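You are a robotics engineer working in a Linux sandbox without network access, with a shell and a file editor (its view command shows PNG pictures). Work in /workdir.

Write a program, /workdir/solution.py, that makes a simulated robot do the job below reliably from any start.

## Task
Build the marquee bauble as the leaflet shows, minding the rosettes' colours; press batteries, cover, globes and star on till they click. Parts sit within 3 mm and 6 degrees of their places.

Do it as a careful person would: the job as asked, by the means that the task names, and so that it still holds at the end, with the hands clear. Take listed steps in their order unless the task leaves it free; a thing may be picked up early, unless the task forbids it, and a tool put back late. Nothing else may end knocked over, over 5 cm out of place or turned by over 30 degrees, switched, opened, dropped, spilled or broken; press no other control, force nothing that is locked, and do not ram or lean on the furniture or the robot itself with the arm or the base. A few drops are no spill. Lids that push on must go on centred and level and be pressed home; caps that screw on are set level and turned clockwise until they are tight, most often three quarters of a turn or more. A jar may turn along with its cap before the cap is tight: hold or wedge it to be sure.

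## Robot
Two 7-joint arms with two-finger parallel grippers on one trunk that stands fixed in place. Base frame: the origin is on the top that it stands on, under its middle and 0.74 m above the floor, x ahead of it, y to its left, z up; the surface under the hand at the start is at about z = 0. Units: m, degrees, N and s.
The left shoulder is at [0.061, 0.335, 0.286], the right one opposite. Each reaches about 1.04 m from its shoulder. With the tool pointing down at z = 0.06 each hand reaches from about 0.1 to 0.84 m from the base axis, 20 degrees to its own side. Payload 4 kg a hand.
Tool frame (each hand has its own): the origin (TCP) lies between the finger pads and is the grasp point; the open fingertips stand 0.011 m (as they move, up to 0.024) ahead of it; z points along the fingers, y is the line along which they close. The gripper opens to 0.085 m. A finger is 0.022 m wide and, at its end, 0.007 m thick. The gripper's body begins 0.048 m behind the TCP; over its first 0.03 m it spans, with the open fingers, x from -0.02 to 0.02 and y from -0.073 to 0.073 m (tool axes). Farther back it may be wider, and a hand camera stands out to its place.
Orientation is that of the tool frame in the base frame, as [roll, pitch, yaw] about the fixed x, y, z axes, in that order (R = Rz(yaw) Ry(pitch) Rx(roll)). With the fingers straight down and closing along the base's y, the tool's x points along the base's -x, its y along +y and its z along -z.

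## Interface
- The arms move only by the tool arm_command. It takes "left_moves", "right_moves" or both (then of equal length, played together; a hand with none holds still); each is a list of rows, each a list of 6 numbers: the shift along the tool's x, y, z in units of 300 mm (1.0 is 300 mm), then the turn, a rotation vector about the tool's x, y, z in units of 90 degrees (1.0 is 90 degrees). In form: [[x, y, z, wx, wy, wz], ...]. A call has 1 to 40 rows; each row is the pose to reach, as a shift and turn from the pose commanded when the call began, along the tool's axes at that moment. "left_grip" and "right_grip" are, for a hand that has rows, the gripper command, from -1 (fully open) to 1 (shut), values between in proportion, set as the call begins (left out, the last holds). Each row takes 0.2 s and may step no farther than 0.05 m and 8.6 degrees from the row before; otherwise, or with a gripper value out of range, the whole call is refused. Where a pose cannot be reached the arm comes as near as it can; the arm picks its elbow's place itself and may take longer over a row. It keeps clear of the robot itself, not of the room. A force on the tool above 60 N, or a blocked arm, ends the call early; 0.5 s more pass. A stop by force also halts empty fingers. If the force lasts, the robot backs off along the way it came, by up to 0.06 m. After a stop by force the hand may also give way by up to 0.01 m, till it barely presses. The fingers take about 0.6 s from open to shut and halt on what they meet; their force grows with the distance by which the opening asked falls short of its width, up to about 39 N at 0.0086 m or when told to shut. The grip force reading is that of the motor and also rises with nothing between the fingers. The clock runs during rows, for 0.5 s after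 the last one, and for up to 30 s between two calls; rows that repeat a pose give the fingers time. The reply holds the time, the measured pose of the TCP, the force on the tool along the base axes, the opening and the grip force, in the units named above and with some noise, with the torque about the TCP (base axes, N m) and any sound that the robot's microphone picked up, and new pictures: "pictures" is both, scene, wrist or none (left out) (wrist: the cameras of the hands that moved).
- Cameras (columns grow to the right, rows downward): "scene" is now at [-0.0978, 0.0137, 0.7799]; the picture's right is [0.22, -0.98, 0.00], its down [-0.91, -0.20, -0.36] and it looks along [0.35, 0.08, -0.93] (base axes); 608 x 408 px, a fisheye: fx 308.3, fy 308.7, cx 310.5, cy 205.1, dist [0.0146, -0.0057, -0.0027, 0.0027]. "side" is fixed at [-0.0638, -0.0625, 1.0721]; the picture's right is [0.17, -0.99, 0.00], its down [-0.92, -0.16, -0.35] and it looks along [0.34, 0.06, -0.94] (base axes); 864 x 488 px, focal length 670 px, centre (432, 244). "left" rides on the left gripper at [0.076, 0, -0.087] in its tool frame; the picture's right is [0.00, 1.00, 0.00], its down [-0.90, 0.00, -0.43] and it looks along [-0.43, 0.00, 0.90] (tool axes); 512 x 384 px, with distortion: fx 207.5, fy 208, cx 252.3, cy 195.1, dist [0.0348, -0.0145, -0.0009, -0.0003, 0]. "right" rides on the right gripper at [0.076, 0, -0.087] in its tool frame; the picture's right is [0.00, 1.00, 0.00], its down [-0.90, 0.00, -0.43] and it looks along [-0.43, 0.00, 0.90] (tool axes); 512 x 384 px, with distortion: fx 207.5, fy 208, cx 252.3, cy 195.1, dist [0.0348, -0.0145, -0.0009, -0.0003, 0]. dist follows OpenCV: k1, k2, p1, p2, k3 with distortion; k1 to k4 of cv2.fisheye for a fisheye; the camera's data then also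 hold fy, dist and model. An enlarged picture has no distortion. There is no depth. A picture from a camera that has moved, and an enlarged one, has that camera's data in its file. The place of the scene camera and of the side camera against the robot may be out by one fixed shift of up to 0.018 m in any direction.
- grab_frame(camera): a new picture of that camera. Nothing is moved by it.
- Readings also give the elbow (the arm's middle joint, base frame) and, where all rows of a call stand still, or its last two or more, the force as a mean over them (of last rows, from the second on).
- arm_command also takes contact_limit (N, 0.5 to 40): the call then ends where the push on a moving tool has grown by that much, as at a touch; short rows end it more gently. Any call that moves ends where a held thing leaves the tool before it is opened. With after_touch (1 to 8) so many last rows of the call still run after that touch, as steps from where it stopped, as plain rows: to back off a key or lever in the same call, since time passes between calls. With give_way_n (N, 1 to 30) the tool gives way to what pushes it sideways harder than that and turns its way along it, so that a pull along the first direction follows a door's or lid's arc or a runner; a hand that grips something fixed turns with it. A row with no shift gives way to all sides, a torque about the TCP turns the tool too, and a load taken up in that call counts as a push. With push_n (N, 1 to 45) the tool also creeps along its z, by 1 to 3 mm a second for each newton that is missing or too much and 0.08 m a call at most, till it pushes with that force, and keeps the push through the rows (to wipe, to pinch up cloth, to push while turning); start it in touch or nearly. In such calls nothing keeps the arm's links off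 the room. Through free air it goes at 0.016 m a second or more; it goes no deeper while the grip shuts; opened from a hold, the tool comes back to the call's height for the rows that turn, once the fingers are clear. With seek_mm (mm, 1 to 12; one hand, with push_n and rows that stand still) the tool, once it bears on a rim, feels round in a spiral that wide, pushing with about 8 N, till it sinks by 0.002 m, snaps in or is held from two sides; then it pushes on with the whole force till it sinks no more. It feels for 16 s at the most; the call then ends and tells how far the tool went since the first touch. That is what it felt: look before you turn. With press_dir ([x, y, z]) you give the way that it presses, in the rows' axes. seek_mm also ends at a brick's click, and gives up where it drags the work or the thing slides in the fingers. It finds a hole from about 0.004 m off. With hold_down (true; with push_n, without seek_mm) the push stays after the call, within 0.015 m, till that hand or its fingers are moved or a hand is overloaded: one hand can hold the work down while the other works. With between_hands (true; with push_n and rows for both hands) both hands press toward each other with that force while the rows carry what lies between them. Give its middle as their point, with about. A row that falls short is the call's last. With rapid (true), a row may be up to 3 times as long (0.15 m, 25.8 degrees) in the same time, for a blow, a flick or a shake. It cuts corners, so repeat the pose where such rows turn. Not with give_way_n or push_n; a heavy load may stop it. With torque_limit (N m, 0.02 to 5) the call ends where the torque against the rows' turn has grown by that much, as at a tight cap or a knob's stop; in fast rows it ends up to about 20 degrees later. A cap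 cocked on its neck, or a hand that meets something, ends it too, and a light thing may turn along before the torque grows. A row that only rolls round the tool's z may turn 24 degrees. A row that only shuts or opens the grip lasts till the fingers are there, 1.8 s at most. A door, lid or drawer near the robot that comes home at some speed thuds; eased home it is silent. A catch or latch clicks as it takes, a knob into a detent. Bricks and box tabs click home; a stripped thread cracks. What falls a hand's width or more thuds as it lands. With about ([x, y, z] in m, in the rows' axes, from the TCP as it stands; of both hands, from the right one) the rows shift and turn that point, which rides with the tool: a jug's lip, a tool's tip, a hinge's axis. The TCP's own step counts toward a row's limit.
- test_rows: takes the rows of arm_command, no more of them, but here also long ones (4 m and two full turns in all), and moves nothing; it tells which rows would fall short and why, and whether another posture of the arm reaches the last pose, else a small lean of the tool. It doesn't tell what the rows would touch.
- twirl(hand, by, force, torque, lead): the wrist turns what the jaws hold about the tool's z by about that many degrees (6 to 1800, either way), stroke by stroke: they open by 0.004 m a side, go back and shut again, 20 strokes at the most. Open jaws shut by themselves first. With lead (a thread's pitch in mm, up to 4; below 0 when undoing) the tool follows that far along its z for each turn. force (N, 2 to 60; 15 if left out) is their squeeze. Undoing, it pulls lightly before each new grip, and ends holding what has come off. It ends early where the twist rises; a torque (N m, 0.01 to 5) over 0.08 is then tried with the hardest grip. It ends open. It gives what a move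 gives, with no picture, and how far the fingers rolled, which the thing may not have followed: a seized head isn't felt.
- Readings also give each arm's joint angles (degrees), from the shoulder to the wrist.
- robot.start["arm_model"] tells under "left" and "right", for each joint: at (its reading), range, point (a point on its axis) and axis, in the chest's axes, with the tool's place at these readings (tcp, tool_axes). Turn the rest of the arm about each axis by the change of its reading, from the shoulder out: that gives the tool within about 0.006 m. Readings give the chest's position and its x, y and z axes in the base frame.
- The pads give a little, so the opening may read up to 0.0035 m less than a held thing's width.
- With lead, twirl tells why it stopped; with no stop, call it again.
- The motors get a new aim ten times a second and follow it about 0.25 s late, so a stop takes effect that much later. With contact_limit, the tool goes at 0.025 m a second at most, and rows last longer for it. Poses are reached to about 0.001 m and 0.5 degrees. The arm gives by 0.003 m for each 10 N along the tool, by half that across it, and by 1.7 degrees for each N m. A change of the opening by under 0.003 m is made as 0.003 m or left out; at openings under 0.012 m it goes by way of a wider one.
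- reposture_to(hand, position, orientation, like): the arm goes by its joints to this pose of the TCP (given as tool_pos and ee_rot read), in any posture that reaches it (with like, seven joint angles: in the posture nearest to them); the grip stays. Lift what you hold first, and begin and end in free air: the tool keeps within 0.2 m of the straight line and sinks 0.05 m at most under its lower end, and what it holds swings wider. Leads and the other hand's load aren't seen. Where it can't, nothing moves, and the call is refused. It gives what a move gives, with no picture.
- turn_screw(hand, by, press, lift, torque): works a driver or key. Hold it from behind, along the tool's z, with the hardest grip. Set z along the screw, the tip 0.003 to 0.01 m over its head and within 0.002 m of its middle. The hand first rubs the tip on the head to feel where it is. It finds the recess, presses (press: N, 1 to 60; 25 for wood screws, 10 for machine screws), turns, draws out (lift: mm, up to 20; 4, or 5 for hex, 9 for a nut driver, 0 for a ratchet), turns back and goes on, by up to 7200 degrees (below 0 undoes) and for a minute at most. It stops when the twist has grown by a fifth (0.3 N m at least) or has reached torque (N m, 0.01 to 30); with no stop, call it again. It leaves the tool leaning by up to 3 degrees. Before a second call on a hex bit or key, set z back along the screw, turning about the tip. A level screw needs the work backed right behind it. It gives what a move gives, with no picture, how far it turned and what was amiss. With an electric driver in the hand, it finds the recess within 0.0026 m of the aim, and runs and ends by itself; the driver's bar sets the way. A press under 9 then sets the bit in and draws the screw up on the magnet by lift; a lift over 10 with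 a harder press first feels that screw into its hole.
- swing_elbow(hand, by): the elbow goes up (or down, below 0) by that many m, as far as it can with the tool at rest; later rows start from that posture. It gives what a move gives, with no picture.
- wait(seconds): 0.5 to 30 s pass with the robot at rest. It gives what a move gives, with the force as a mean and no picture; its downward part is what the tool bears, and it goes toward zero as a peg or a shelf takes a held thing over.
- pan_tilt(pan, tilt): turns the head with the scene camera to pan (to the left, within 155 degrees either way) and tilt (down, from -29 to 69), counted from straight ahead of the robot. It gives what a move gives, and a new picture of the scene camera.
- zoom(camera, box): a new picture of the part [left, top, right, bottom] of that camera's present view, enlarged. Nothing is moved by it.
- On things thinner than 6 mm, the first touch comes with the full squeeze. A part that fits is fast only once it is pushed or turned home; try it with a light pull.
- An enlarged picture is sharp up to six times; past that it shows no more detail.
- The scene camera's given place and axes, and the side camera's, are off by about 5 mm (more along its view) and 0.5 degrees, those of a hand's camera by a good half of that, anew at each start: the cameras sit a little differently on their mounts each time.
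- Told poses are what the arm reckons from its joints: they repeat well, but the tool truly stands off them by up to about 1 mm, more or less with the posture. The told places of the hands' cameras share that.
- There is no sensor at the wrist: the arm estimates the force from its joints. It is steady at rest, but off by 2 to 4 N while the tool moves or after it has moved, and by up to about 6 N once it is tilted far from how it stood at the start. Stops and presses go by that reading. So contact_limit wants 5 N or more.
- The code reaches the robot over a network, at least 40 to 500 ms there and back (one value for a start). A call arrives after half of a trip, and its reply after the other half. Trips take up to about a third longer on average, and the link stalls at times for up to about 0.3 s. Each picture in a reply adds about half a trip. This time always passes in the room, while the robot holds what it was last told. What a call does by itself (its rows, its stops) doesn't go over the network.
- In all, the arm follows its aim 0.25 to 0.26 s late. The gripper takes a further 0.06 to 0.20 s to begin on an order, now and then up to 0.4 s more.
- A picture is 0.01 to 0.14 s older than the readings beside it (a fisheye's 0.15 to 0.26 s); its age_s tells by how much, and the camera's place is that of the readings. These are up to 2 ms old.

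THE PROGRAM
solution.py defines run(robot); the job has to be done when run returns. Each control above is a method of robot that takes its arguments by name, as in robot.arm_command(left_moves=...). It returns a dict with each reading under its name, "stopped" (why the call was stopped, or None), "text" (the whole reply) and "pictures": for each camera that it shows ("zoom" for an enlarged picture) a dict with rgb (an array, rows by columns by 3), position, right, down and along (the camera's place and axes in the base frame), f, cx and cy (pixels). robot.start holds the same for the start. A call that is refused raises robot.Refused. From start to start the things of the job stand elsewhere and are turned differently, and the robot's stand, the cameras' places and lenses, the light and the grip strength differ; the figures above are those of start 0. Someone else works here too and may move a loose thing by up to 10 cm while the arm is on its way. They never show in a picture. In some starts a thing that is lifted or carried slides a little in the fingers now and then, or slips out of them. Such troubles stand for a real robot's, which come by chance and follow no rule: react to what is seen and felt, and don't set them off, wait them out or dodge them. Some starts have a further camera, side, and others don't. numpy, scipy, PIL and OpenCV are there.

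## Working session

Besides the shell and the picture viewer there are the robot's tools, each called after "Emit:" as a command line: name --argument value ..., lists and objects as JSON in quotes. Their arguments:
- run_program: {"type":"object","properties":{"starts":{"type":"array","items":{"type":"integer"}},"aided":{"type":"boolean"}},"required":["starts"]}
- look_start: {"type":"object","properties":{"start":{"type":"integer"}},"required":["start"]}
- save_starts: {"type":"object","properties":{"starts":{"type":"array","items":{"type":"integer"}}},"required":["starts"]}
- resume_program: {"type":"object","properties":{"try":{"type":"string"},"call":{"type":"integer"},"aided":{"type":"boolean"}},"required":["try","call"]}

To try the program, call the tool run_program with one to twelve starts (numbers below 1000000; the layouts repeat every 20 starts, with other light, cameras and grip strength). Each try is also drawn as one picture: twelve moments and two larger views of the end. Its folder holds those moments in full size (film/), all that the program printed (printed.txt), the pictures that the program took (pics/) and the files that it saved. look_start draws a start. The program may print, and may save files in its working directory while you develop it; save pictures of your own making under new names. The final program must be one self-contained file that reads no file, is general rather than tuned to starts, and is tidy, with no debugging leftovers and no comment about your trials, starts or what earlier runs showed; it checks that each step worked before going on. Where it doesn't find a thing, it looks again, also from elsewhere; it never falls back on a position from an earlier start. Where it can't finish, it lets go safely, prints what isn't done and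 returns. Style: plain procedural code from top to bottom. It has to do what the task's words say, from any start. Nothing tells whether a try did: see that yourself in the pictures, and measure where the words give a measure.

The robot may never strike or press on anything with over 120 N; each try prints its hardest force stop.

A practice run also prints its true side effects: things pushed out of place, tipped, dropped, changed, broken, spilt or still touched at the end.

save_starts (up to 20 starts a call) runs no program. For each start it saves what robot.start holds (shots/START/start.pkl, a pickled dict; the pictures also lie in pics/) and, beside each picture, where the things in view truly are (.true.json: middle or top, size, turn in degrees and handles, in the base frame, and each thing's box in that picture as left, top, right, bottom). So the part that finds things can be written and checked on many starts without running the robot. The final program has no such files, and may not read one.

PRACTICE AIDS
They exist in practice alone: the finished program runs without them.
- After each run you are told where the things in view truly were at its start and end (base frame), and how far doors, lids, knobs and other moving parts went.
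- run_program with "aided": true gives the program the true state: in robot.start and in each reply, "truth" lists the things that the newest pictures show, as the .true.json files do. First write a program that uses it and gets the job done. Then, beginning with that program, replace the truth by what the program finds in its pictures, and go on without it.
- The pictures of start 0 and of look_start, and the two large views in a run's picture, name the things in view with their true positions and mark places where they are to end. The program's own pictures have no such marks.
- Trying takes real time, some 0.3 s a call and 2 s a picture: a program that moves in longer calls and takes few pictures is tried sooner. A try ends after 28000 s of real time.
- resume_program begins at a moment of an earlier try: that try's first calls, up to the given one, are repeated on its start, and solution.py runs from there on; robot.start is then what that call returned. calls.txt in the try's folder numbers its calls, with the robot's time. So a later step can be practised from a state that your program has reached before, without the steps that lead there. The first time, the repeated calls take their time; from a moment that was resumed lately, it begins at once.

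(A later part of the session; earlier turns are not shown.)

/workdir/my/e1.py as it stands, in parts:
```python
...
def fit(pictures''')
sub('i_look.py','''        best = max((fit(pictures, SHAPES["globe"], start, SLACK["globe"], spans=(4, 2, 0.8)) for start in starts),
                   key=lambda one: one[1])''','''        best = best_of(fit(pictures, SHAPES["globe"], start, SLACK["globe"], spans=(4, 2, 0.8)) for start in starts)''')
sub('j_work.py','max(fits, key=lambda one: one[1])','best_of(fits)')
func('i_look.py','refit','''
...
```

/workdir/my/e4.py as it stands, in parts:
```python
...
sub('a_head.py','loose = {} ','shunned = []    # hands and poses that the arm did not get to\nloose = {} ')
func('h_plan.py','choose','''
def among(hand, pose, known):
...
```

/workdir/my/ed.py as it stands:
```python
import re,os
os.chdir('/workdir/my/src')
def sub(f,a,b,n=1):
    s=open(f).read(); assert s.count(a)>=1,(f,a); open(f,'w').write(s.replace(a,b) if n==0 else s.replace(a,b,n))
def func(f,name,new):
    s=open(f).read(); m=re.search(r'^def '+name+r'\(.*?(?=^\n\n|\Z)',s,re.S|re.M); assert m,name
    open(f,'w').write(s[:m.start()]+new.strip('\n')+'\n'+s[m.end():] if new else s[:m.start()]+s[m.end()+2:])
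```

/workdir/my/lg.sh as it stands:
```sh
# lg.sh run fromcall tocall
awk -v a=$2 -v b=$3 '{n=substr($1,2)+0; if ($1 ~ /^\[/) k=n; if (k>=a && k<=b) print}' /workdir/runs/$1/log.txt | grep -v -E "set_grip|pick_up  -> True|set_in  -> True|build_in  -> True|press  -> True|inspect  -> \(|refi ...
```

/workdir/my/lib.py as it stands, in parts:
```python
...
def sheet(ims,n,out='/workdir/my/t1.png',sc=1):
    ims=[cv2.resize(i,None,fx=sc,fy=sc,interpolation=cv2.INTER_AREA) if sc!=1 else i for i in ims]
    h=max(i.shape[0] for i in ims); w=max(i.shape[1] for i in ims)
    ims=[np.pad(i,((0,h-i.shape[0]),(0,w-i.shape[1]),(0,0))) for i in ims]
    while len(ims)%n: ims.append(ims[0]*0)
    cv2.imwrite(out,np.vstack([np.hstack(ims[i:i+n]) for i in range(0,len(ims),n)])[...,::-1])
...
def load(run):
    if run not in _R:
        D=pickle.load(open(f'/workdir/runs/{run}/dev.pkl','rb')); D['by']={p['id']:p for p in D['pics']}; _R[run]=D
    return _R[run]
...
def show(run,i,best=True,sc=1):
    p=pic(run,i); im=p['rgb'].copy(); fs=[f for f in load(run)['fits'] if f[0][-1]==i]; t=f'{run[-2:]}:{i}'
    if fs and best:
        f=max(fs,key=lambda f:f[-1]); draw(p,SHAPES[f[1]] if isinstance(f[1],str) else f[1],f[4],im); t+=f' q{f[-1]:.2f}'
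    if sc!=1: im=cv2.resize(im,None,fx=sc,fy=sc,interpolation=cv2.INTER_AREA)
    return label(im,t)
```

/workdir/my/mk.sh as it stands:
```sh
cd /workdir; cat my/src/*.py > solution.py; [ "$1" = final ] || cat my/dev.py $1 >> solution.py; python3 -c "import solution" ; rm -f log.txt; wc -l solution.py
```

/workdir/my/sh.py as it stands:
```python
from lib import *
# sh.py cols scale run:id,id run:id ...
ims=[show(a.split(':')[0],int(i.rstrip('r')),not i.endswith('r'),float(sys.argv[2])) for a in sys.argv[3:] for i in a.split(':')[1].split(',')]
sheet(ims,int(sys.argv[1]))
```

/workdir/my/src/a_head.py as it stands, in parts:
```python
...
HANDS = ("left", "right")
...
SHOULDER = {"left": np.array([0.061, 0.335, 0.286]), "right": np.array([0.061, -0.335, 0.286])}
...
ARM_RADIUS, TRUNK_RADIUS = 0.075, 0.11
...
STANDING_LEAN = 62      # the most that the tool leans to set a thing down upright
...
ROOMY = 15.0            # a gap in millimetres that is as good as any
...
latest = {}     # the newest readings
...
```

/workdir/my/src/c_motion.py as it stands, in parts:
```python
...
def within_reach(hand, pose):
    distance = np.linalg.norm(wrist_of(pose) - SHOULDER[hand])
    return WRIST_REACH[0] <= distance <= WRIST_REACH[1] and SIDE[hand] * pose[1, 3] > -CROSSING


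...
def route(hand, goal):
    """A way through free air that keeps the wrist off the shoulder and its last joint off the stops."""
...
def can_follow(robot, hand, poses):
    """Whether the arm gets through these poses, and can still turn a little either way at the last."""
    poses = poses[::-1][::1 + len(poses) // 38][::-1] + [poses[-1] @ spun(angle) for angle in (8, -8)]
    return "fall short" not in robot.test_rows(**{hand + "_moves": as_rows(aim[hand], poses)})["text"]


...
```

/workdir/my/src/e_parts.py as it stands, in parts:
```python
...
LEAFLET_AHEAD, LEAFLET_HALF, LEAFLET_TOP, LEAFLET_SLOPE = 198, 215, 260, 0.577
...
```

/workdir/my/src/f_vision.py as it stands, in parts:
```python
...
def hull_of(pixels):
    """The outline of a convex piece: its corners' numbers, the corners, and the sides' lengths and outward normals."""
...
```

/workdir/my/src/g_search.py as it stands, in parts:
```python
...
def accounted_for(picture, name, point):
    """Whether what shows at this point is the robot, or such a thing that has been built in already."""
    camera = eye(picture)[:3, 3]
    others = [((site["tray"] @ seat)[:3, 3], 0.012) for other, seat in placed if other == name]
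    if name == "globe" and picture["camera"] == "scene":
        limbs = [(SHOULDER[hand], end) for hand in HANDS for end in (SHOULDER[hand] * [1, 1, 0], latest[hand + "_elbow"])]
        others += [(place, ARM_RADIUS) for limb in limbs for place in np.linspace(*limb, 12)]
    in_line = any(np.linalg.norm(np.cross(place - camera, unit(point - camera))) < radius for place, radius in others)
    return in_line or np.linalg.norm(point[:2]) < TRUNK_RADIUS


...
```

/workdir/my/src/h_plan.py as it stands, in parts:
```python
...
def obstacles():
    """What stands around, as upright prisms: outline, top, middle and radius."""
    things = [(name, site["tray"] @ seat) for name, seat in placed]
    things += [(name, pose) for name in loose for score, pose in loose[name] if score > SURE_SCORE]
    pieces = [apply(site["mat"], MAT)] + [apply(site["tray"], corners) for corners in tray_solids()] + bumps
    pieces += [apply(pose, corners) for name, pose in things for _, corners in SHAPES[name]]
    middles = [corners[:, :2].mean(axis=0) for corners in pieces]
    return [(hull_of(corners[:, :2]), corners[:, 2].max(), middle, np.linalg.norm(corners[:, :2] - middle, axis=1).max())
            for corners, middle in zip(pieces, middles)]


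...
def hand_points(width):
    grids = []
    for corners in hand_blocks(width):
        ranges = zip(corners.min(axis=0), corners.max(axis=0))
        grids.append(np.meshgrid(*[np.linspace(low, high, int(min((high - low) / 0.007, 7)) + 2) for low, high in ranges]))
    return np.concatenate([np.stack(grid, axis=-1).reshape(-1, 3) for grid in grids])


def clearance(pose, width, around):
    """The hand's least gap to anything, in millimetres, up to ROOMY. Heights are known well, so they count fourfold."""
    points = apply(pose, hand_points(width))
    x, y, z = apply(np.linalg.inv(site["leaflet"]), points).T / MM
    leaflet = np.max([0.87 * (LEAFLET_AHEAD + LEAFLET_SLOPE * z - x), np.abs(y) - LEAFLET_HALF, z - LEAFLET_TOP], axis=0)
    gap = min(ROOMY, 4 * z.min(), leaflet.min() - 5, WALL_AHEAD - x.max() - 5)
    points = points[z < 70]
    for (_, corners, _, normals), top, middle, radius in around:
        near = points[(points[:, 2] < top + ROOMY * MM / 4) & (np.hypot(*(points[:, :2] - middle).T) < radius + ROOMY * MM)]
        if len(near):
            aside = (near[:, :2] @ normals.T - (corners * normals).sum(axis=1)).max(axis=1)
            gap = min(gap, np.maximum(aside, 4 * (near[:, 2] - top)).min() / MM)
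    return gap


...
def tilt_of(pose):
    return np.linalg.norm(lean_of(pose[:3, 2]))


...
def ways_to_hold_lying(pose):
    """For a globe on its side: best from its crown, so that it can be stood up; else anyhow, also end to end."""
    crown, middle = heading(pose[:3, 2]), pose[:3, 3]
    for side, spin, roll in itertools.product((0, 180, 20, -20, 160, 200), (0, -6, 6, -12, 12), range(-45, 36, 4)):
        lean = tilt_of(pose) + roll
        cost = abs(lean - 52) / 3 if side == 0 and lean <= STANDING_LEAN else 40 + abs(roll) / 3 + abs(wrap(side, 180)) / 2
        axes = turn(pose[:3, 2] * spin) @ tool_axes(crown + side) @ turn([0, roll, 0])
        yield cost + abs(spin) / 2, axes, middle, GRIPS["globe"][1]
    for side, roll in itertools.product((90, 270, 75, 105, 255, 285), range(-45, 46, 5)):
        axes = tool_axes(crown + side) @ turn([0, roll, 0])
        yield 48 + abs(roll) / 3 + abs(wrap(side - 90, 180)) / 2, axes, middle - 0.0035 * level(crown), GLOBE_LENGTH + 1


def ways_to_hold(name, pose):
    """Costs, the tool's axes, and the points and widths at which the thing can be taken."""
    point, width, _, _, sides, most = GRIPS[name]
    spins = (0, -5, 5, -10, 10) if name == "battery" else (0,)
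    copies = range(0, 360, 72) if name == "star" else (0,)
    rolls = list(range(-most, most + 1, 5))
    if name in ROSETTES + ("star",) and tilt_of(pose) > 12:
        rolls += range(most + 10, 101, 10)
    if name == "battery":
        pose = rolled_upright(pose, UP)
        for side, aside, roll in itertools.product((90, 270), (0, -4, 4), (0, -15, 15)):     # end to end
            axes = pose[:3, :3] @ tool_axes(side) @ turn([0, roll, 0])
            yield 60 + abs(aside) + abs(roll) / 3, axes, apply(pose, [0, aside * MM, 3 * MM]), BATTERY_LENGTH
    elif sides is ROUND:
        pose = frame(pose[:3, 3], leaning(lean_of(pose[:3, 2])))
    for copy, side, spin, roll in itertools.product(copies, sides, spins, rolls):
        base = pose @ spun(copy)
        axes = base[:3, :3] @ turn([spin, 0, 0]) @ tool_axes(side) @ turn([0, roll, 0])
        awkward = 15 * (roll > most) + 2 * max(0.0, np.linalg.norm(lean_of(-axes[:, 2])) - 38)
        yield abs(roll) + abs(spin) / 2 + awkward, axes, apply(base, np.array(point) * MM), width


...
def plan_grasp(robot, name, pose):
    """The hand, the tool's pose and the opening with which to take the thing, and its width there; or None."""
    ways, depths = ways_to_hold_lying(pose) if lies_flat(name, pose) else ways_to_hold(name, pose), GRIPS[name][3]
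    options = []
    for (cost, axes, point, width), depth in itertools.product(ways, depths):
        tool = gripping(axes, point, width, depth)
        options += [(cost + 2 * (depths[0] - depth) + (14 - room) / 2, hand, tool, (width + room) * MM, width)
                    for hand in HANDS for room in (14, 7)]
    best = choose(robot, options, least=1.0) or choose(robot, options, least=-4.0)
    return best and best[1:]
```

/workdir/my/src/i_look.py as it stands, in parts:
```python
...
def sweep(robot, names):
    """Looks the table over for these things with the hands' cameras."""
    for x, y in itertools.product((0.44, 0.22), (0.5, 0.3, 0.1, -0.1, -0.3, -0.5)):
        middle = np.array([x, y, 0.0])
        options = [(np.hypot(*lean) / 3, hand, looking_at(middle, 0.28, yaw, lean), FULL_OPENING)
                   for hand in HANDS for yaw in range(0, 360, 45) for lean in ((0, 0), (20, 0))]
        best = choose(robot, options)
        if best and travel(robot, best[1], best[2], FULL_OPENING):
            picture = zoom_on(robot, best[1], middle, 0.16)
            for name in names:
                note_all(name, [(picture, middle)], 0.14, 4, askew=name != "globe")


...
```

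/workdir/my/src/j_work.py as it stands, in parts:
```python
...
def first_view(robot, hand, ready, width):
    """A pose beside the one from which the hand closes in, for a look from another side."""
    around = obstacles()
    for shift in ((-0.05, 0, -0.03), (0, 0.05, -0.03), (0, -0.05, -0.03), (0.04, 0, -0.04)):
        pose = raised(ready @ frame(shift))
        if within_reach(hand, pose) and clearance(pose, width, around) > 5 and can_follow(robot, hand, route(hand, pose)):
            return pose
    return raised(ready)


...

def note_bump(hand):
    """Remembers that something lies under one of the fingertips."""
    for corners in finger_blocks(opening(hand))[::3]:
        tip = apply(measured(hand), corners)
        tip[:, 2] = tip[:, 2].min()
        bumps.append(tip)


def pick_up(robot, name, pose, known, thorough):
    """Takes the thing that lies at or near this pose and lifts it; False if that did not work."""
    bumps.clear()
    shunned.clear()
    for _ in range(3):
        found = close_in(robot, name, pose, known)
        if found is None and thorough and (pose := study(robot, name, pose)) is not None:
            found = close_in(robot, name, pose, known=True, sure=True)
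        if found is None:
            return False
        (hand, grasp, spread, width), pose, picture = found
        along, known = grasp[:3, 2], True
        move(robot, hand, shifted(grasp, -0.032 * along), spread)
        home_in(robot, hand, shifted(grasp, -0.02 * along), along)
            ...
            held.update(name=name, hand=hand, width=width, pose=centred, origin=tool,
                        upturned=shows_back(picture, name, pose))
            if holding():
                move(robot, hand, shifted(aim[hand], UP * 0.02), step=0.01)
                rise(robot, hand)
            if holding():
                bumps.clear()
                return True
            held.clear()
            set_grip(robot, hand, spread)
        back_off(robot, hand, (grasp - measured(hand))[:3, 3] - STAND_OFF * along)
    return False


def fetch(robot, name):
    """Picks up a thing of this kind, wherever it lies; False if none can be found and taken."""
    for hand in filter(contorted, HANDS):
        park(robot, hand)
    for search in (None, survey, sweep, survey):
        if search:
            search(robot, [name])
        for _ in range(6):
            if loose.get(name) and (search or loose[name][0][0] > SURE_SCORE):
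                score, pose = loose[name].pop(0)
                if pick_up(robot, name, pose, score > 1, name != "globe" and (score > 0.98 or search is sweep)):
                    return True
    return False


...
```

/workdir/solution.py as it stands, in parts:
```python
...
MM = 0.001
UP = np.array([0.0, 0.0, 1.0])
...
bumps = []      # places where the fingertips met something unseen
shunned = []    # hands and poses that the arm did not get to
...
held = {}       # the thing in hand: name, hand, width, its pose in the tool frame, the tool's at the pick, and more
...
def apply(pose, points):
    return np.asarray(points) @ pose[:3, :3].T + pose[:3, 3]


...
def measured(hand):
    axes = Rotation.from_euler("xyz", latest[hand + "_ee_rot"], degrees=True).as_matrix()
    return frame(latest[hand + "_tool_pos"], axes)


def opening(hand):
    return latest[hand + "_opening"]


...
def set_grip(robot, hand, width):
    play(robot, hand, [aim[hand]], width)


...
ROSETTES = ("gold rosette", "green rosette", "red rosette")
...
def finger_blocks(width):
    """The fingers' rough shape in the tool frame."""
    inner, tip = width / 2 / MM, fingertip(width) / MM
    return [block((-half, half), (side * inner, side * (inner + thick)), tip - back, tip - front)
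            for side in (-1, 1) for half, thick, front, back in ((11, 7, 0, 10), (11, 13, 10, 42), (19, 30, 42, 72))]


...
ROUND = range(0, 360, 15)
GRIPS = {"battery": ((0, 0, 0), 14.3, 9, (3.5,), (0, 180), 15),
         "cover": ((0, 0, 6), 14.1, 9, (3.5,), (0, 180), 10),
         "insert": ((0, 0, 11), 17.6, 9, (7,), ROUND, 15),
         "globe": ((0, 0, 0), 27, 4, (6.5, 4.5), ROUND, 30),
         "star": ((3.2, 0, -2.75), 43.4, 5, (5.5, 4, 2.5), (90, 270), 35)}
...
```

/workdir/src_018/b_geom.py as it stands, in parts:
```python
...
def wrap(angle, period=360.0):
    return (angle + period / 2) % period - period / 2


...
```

```bash
cd /workdir/my; sh lg.sh ../runs/023_start60 374 421 150 | grep -v "~test\|refit"; echo; sh lg.sh ../runs/023_start78 278 385 150 | grep -v "~test\|refit" | head -50; python3 sh.py 4 0.6 023_start60:399,403,408,416 023_start78:275,282,330,345 2>&1 | tail -3
```

```text
[374] set_in -> False 
[374] pick_up green rosette [374.5 -120.5 15.5]y24.1l[0. 0.] False True
[375] plan_grasp -> (right,[374.5 -120.5 34.5]y105.0l[-0. -0.],0.054,40) cpu2
[379] plan_grasp -> (right,[395. -121.4 33.5]y75.0l[14.7 23.6],0.054,40) cpu5
[383] plan_grasp -> (right,[395.1 -120.3 34.9]y75.0l[15.5 26.2],0.054,40) cpu5
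[387] feel -> 13.3 r err[4.3 6.1] at [399.4 -114.2 46.]y75.2l[15.8 26.] F[3.5 -0.9 2.8] o54.3 q7 32 
[389] plan_grasp -> (right,[395.1 -120.3 34.9]y75.0l[15.5 26.2],0.047,40) cpu6
[392] inspect -> None cpu4
[393] inspect -> None cpu5
[393] study green rosette [390.2 -128.5 18.5]y5.0l[15.5 26.2]
[403] find_askew -> [390.4 -127.9 19.3]y-9.2l[19.8 26.] (pic396,pic399,pic403) cpu10
[403] study -> [390.4 -127.9 19.3]y-9.2l[19.8 26.] 
[404] plan_grasp -> (right,[397.3 -118.9 37.]y75.0l[19.8 26.],0.054,40) cpu6
[411] feel -> 8.71 r err[2.7 3.5] at [400. -115.4 44.5]y75.0l[19.6 26.1] F[2.3 -0.5 2.2] o54.3 q7 18 
[413] plan_grasp -> (right,[397.3 -118.9 37.]y75.0l[19.8 26.],0.047,40) cpu6
[416] plan_grasp -> (right,[395.6 -120.2 34.9]y75.0l[16.6 26.2],0.047,40) cpu6
[420] feel -> 15.4 r err[4.8 6.] at [400.4 -114.2 48.2]y75.1l[16.9 26.2] F[2.1 0.3 2.2] o47.3 q7 17 
[421] pick_up -> False 
[421] survey 

[278] find_askew -> [431.5 7.9 31.7]y-2.4l[-27.9 1.8] (pic272,pic275,pic278) cpu9
[278] study -> [431.5 7.9 31.7]y-2.4l[-27.9 1.8] 
[279] plan_grasp -> (right,[421.7 8.5 50.3]y-15.0l[-27.9 1.8],0.054,40) 
[286] feel -> -0.0444 r err[-0.1 0.5] at [421.6 9. 50.2]y-15.3l[-27.8 1.9] F[-0.7 1.1 -0.4] o54.0 q7 -21 
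[287] shows_back -> False pic282 
[290] plan_grasp -> (right,[421.7 8.5 50.3]y-15.0l[-27.9 1.8],0.054,40) 
[293] plan_grasp -> (right,[419.1 9.2 50.6]y-15.0l[-28. 0.1],0.054,40) 
[297] feel -> 0.0328 r err[-0.6 0.6] at [418.5 9.8 50.3]y-14.8l[-27.9 0.2] F[0.2 0.9 -1.3] o54.0 q7 -18 
[298] shows_back -> False pic292 
[301] plan_grasp -> (right,[419.1 9.2 50.6]y-15.0l[-28. 0.1],0.054,40) 
[304] plan_grasp -> (right,[417.5 9.5 50.7]y-15.0l[-27.5 -0.5],0.054,40) 
[308] feel -> 0.043 r err[0.2 0.1] at [417.7 9.6 50.9]y-14.9l[-27.5 -0.5] F[-0.3 0.1 -0.7] o54.3 q7 -18 
[309] shows_back -> False pic303 
[310] ~ {} [417.5 9.6 56.] F [0.6 -0.3 -0.7] None stopped in row 1 (right hand): the held thing left the tool; the comma 
[314] pick_up -> False 
[314] pick_up gold rosette [474.7 -341.7 15.5]y-0.1l[-0.9 0.5] False False
[315] plan_grasp -> (right,[474.4 -341.6 34.5]y-90.0l[-0.9 0.5],0.054,40) 
[319] plan_grasp -> (right,[476.9 -340. 36.4]y-90.0l[0.1 -0.1],0.054,40) 
[322] plan_grasp -> (right,[476.7 -340.5 34.]y-90.0l[0.2 -1.2],0.054,40) 
[326] feel -> -0.121 r err[0.3 0.] at [477. -340.5 33.9]y-89.9l[-0.2 -1.5] F[-0.4 0.1 -1.4] o54.0 q7 -31 
[327] shows_back -> False pic321 
[329] set_in [52. 30. 23.]y0.0l[0. 0.]
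[332] sight_seat -> True [349.2 -23. -0.]y-0.1l[0. -0.] q1.00 pic[332] 
[335] sight_held -> pic335 q0.71 n1 in [-0.3 0.5 18.6] now [400.5 6.8 51.6]y44.9l[-0. -0.] 
[338] feel -> 15.4 r err[-0.4 0.7] at [401.4 7.6 56.]y-43.5l[-0.1 -0.6] F[-0.2 1.3 0.6] o39.7 q7 -43 
[342] sight_seat -> True [349.3 -22.8 -0.]y-0.1l[-0. -0.] q1.00 pic[342] 
[345] sight_held -> pic345 q0.69 n16 in [-0.3 0.6 18.7] now [402.3 6.4 51.8]y44.8l[0.1 -0.] 
[348] feel -> 15.6 r err[-0.3 0.8] at [402.5 7.9 56.3]y-43.5l[-0.1 -0.6] F[-0.7 0.1 1.6] o39.7 q7 -44 
[352] sight_seat -> True [349.4 -22.9 -0.]y-0.1l[-0. -0.] q1.00 pic[352] 
[355] sight_held -> pic355 q0.71 n4 in [-0.5 0.3 18.9] now [401.6 7.3 51.9]y44.4l[0.1 0.2] 
[358] feel -> 15.5 r err[0.5 0.9] at [402.5 8.4 56.4]y-43.0l[-0.1 -1.1] F[0.1 0.9 0.5] o39.7 q7 -43 
[362] sight_seat -> True [349.4 -23. -0.]y-0.1l[-0. -0.] q1.00 pic[362] 
[365] sight_held -> pic365 q0.71 n16 in [-0.6 0.5 19.2] now [400. 6.6 51.]y44.7l[0.2 -0.6] 
[368] feel -> 14.5 r err[0.2 0.2] at [401.4 6.8 55.7]y-43.0l[-0.6 -0.7] F[-0.9 0.6 0.8] o39.7 q7 -44 
[372] sight_seat -> True [349.2 -22.9 -0.]y-0.1l[-0. -0.] q1.00 pic[372] 
[375] sight_held -> pic375 q0.67 n16 in [-0.7 0.1 19.] now [401. 5.8 51.1]y44.7l[0.1 0.] 
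[378] feel -> 15 r err[0.2 0.7] at [401.9 6.2 56.]y-43.0l[-0.4 -0.6] F[-1.9 0.8 0.9] o39.7 q7 -44 
[379] put_down [477. -340.5 33.9]y-89.9l[-0.2 -1.5]
[383] feel -> -0.188 r err[0.5 0.1] at [477.5 -340.4 33.2]y-89.9l[-0.2 -1.6] F[-0.4 -0.6 -0.9] o39.7 q7 -32 
[385] set_in -> False 
[385] pick_up gold rosette [477.5 -339.2 14.2]y-2.1l[0.4 -1.5] True True
    D=load(run); p=D['by'][i]
                   ~~~~~~~^^^
KeyError: 408
```

```bash
cd /workdir/my; cat > nn.py <<'E'
from lib import *
ims=[]; cols=int(sys.argv[1]); sc=float(sys.argv[2])
for a in sys.argv[3:]:
    r,ids=a.split(':'); D=load(r)
    for i in ids.split(','): ims.append(show(r,min(D['by'],key=lambda j:abs(j-int(i))),True,sc))
sheet(ims,cols)
E
python3 nn.py 4 0.6 023_start60:382,399,407,415 023_start78:275,282,303,332; grep "^\[\(28[7-9]\|29[0-9]\|30[0-9]\|31[01]\) " ../runs/023_start78/log.txt | grep set_grip | tr -s ' '; sh lg.sh ../runs/023_start60 661 672 150 | grep -v "~test\|refit"; python3 - <<'E'
from lib import *
for r,i in (('023_start60',382),('023_start60',407),('023_start78',282),('023_start78',332)):
    D=load(r); i=min(D['by'],key=lambda j:abs(j-i)); print([(t['centre'],t['tilt'],t['size']) for t in D['by'][i]['truth'] if 'ros' in t['name'] and t['tilt']>5])
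E
```

```text
[287 t418] set_grip -> None ask 37.0 o37.5 f1.1 
[288 t419] set_grip -> None ask 54.0 o54.0 f0.0 
[298 t431] set_grip -> None ask 37.0 o37.5 f0.8 
[299 t432] set_grip -> None ask 54.0 o54.3 f0.0 
[309 t444] set_grip -> None ask 37.0 o39.7 f17.8 
[661] find_askew -> [392.5 -129.9 19.5]y-5.8l[17.6 28.2] (pic655,pic658,pic661) cpu8
[661] study -> [392.5 -129.9 19.5]y-5.8l[17.6 28.2] 
[661] plan_grasp -> None cpu9
[662] plan_grasp -> (right,[401.3 -124.8 39.8]y-63.9l[25.1 14.5],0.047,40) cpu6
[669] feel -> -0.245 r err[0.4 -0.8] at [401.7 -125.6 39.6]y-63.9l[25. 14.2] F[2.1 0. 1.2] o47.3 q7 -94 
[670] shows_back -> True pic665 
[672] turn_over 
[([0.39, -0.13, 0.018], 149, [0.04, 0.04, 0.005])]
[([0.39, -0.13, 0.018], 149, [0.04, 0.04, 0.005])]
[([0.432, 0.008, 0.032], 28, [0.04, 0.04, 0.005])]
[([0.428, 0.008, 0.032], 24, [0.04, 0.04, 0.005])]
```

View /workdir/my/t1.png

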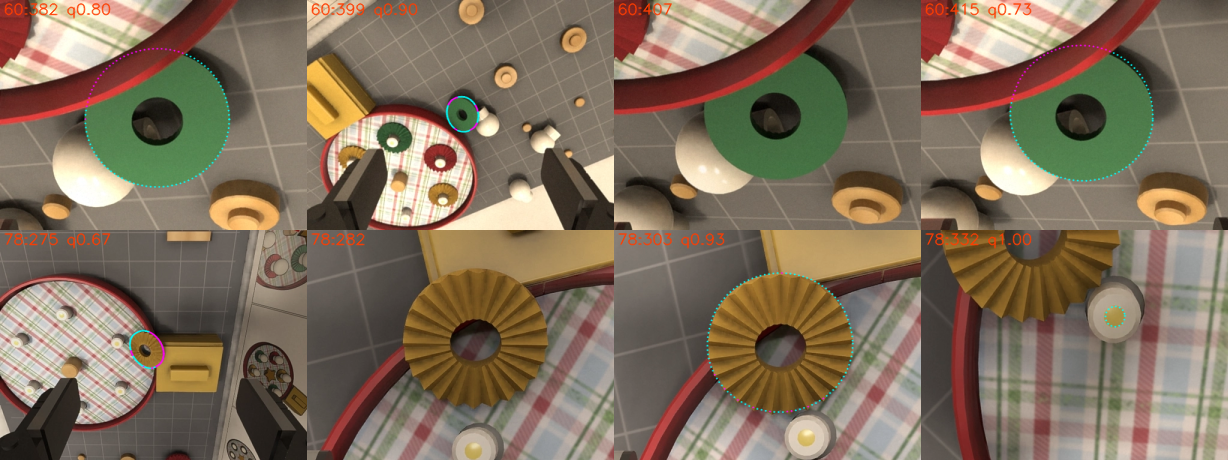

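```bash
cd /workdir/my; grep -c "find_tray" ../runs/01[5-8]_*/log.txt | grep -v ":1$" | tr '\n' ' '; python3 - <<'E'
from ed import *
func('j_work.py','note_bump','''
def note_bump(hand, grasp):
    """Remembers that something is in the way of one of the fingertips on their way to the grasp."""
    for corners in finger_blocks(opening(hand))[::3]:
        tip = np.concatenate([apply(pose, corners) for pose in (measured(hand), grasp)])
        tip[:, 2] = apply(measured(hand), corners)[:, 2].min()
        bumps.append(tip)
''')
sub('j_work.py','note_bump(hand)\n','note_bump(hand, grasp)\n')
sub('j_work.py','''    for _ in range(3):
        found = close_in''','''    for attempt in range(5):
        found = close_in''')
sub('j_work.py','''            held.clear()
            set_grip(robot, hand, spread)
''','''            held.clear()
            set_grip(robot, hand, spread)
            if attempt and GRIPS[name][4] is ROUND and name != "globe":
                shunned.append((hand, grasp))
''')
sub('j_work.py','''                if pick_up(robot, name, pose, score > 1, name != "globe" and (score > 0.98 or search is sweep)):''',
'''                thorough = name != "globe" and (score > 0.98 or (search is sweep and name in ROSETTES))
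                if pick_up(robot, name, pose, score > 1, thorough):''')
sub('i_look.py','askew=name != "globe"','askew=name in ROSETTES')
sub('h_plan.py','''    if name in ROSETTES + ("star",) and tilt_of(pose) > 12:
        rolls += range(most + 10, 101, 10)
''','''    if name in ROSETTES + ("star", "cover") and tilt_of(pose) > 12:
        rolls += range(most + 10, 51 if name == "cover" else 101, 10)
''')
sub('h_plan.py','''        yield abs(roll) + abs(spin) / 2 + awkward, axes, apply(base, np.array(point) * MM), width
''','''        higher = 8 * np.sin(np.radians(roll)) if name == "cover" and roll > most else 0.0     # to clear its plate
        yield abs(roll) + abs(spin) / 2 + awkward, axes, apply(base, (point + UP * higher) * MM), width
''')
sub('h_plan.py','''    options = []
    for (cost, axes, point, width), depth''','''    if name in ROSETTES and tilt_of(pose) > 12:     # nothing may back it from below
        depths = (5.5,) + depths
    options = []
    for (cost, axes, point, width), depth''')
E
sh mk.sh final; cd ..; awk 'length>120{print FILENAME": "FNR": "length}' my/src/*.py; python3 -m pyflakes solution.py 2>&1 | head; python3 - <<'E'
import ast,re
s=open('/workdir/solution.py').read(); t=ast.parse(s)
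names=[n.name for n in t.body if isinstance(n,ast.FunctionDef)]+[x.id for n in t.body if isinstance(n,ast.Assign) for g in n.targets for x in ast.walk(g) if isinstance(x,ast.Name)]+[a.asname or a.name for n in t.body if isinstance(n,(ast.Import,ast.ImportFrom)) for a in n.names]
print([n for n in names if len(re.findall(r'\b'+n+r'\b',s))<2])
E
```

```text
../runs/016_start8/log.txt:2 ../runs/017_start22/log.txt:2 1613 solution.py
my/src/g_search.py: 110: 122
my/src/h_plan.py: 12: 121
my/src/h_plan.py: 21: 123
my/src/h_plan.py: 29: 121
my/src/h_plan.py: 33: 124
my/src/h_plan.py: 106: 123
my/src/j_work.py: 10: 122
my/src/j_work.py: 213: 121
my/src/j_work.py: 257: 121
python3.13: No module named pyflakes
['run']
```

```bash
cd /workdir/my; python3 - <<'E'
from ed import *
sub('g_search.py','''        limbs = [(SHOULDER[hand], end) for hand in HANDS for end in (SHOULDER[hand] * [1, 1, 0], latest[hand + "_elbow"])]
        others += [(place, ARM_RADIUS) for limb in limbs for place in np.linspace(*limb, 12)]
''','''        ends = [(hand, end) for hand in HANDS for end in (SHOULDER[hand] * [1, 1, 0], latest[hand + "_elbow"])]
        others += [(place, ARM_RADIUS) for hand, end in ends for place in np.linspace(SHOULDER[hand], end, 12)]
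''')
sub('h_plan.py','''    return [(hull_of(corners[:, :2]), corners[:, 2].max(), middle, np.linalg.norm(corners[:, :2] - middle, axis=1).max())
''','''    return [(hull_of(corners[:, :2]), corners[:, 2].max(), middle, np.hypot(*(corners[:, :2] - middle).T).max())
''')
sub('h_plan.py','''        ranges = zip(corners.min(axis=0), corners.max(axis=0))
        grids.append(np.meshgrid(*[np.linspace(low, high, int(min((high - low) / 0.007, 7)) + 2) for low, high in ranges]))
''','''        ends = zip(corners.min(axis=0), corners.max(axis=0))
        steps = [np.linspace(low, high, int(min((high - low) / 0.007, 7)) + 2) for low, high in ends]
        grids.append(np.meshgrid(*steps))
''')
sub('h_plan.py','''    leaflet = np.max([0.87 * (LEAFLET_AHEAD + LEAFLET_SLOPE * z - x), np.abs(y) - LEAFLET_HALF, z - LEAFLET_TOP], axis=0)
''','''    in_front = 0.87 * (LEAFLET_AHEAD + LEAFLET_SLOPE * z - x)
    leaflet = np.max([in_front, np.abs(y) - LEAFLET_HALF, z - LEAFLET_TOP], axis=0)
''')
sub('h_plan.py','''        near = points[(points[:, 2] < top + ROOMY * MM / 4) & (np.hypot(*(points[:, :2] - middle).T) < radius + ROOMY * MM)]
''','''        near = points[points[:, 2] < top + ROOMY * MM / 4]
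        near = near[np.hypot(*(near[:, :2] - middle).T) < radius + ROOMY * MM]
''')
sub('h_plan.py','''        cost = abs(lean - 52) / 3 if side == 0 and lean <= STANDING_LEAN else 40 + abs(roll) / 3 + abs(wrap(side, 180)) / 2
''','''        can_stand = side == 0 and lean <= STANDING_LEAN
        cost = abs(lean - 52) / 3 if can_stand else 40 + abs(roll) / 3 + abs(wrap(side, 180)) / 2
''')
sub('j_work.py','''        if within_reach(hand, pose) and clearance(pose, width, around) > 5 and can_follow(robot, hand, route(hand, pose)):
''','''        clear = within_reach(hand, pose) and clearance(pose, width, around) > 5
        if clear and can_follow(robot, hand, route(hand, pose)):
''')
E
sed -n '214p;258p' src/j_work.py
```

```text
    """Brings the tray's pose up to date by a close look at the seat, past the thing in hand; False if it isn't there."""
    """Turns the frame of the thing in hand, so that it tells where a battery's nub is or how the insert's plaid runs."""
```

```bash
cd /workdir/my; python3 - <<'E'
from ed import *
sub('j_work.py',"by a close look at the seat, past the thing in hand; False if it isn't there.","by a look at the seat, past the thing in hand; False if it isn't there.")
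sub('j_work.py',"Turns the frame of the thing in hand, so that it tells where a battery's nub is or how the insert's plaid runs.","Turns the held thing's frame, so that it tells where a battery's nub is or how the insert's plaid runs.")
E
awk 'length>120{print FILENAME": "FNR": "length}' src/*.py; rm -rf ../src_024; cp -r src ../src_024; sh mk.sh
```

```text
1689 solution.py
```

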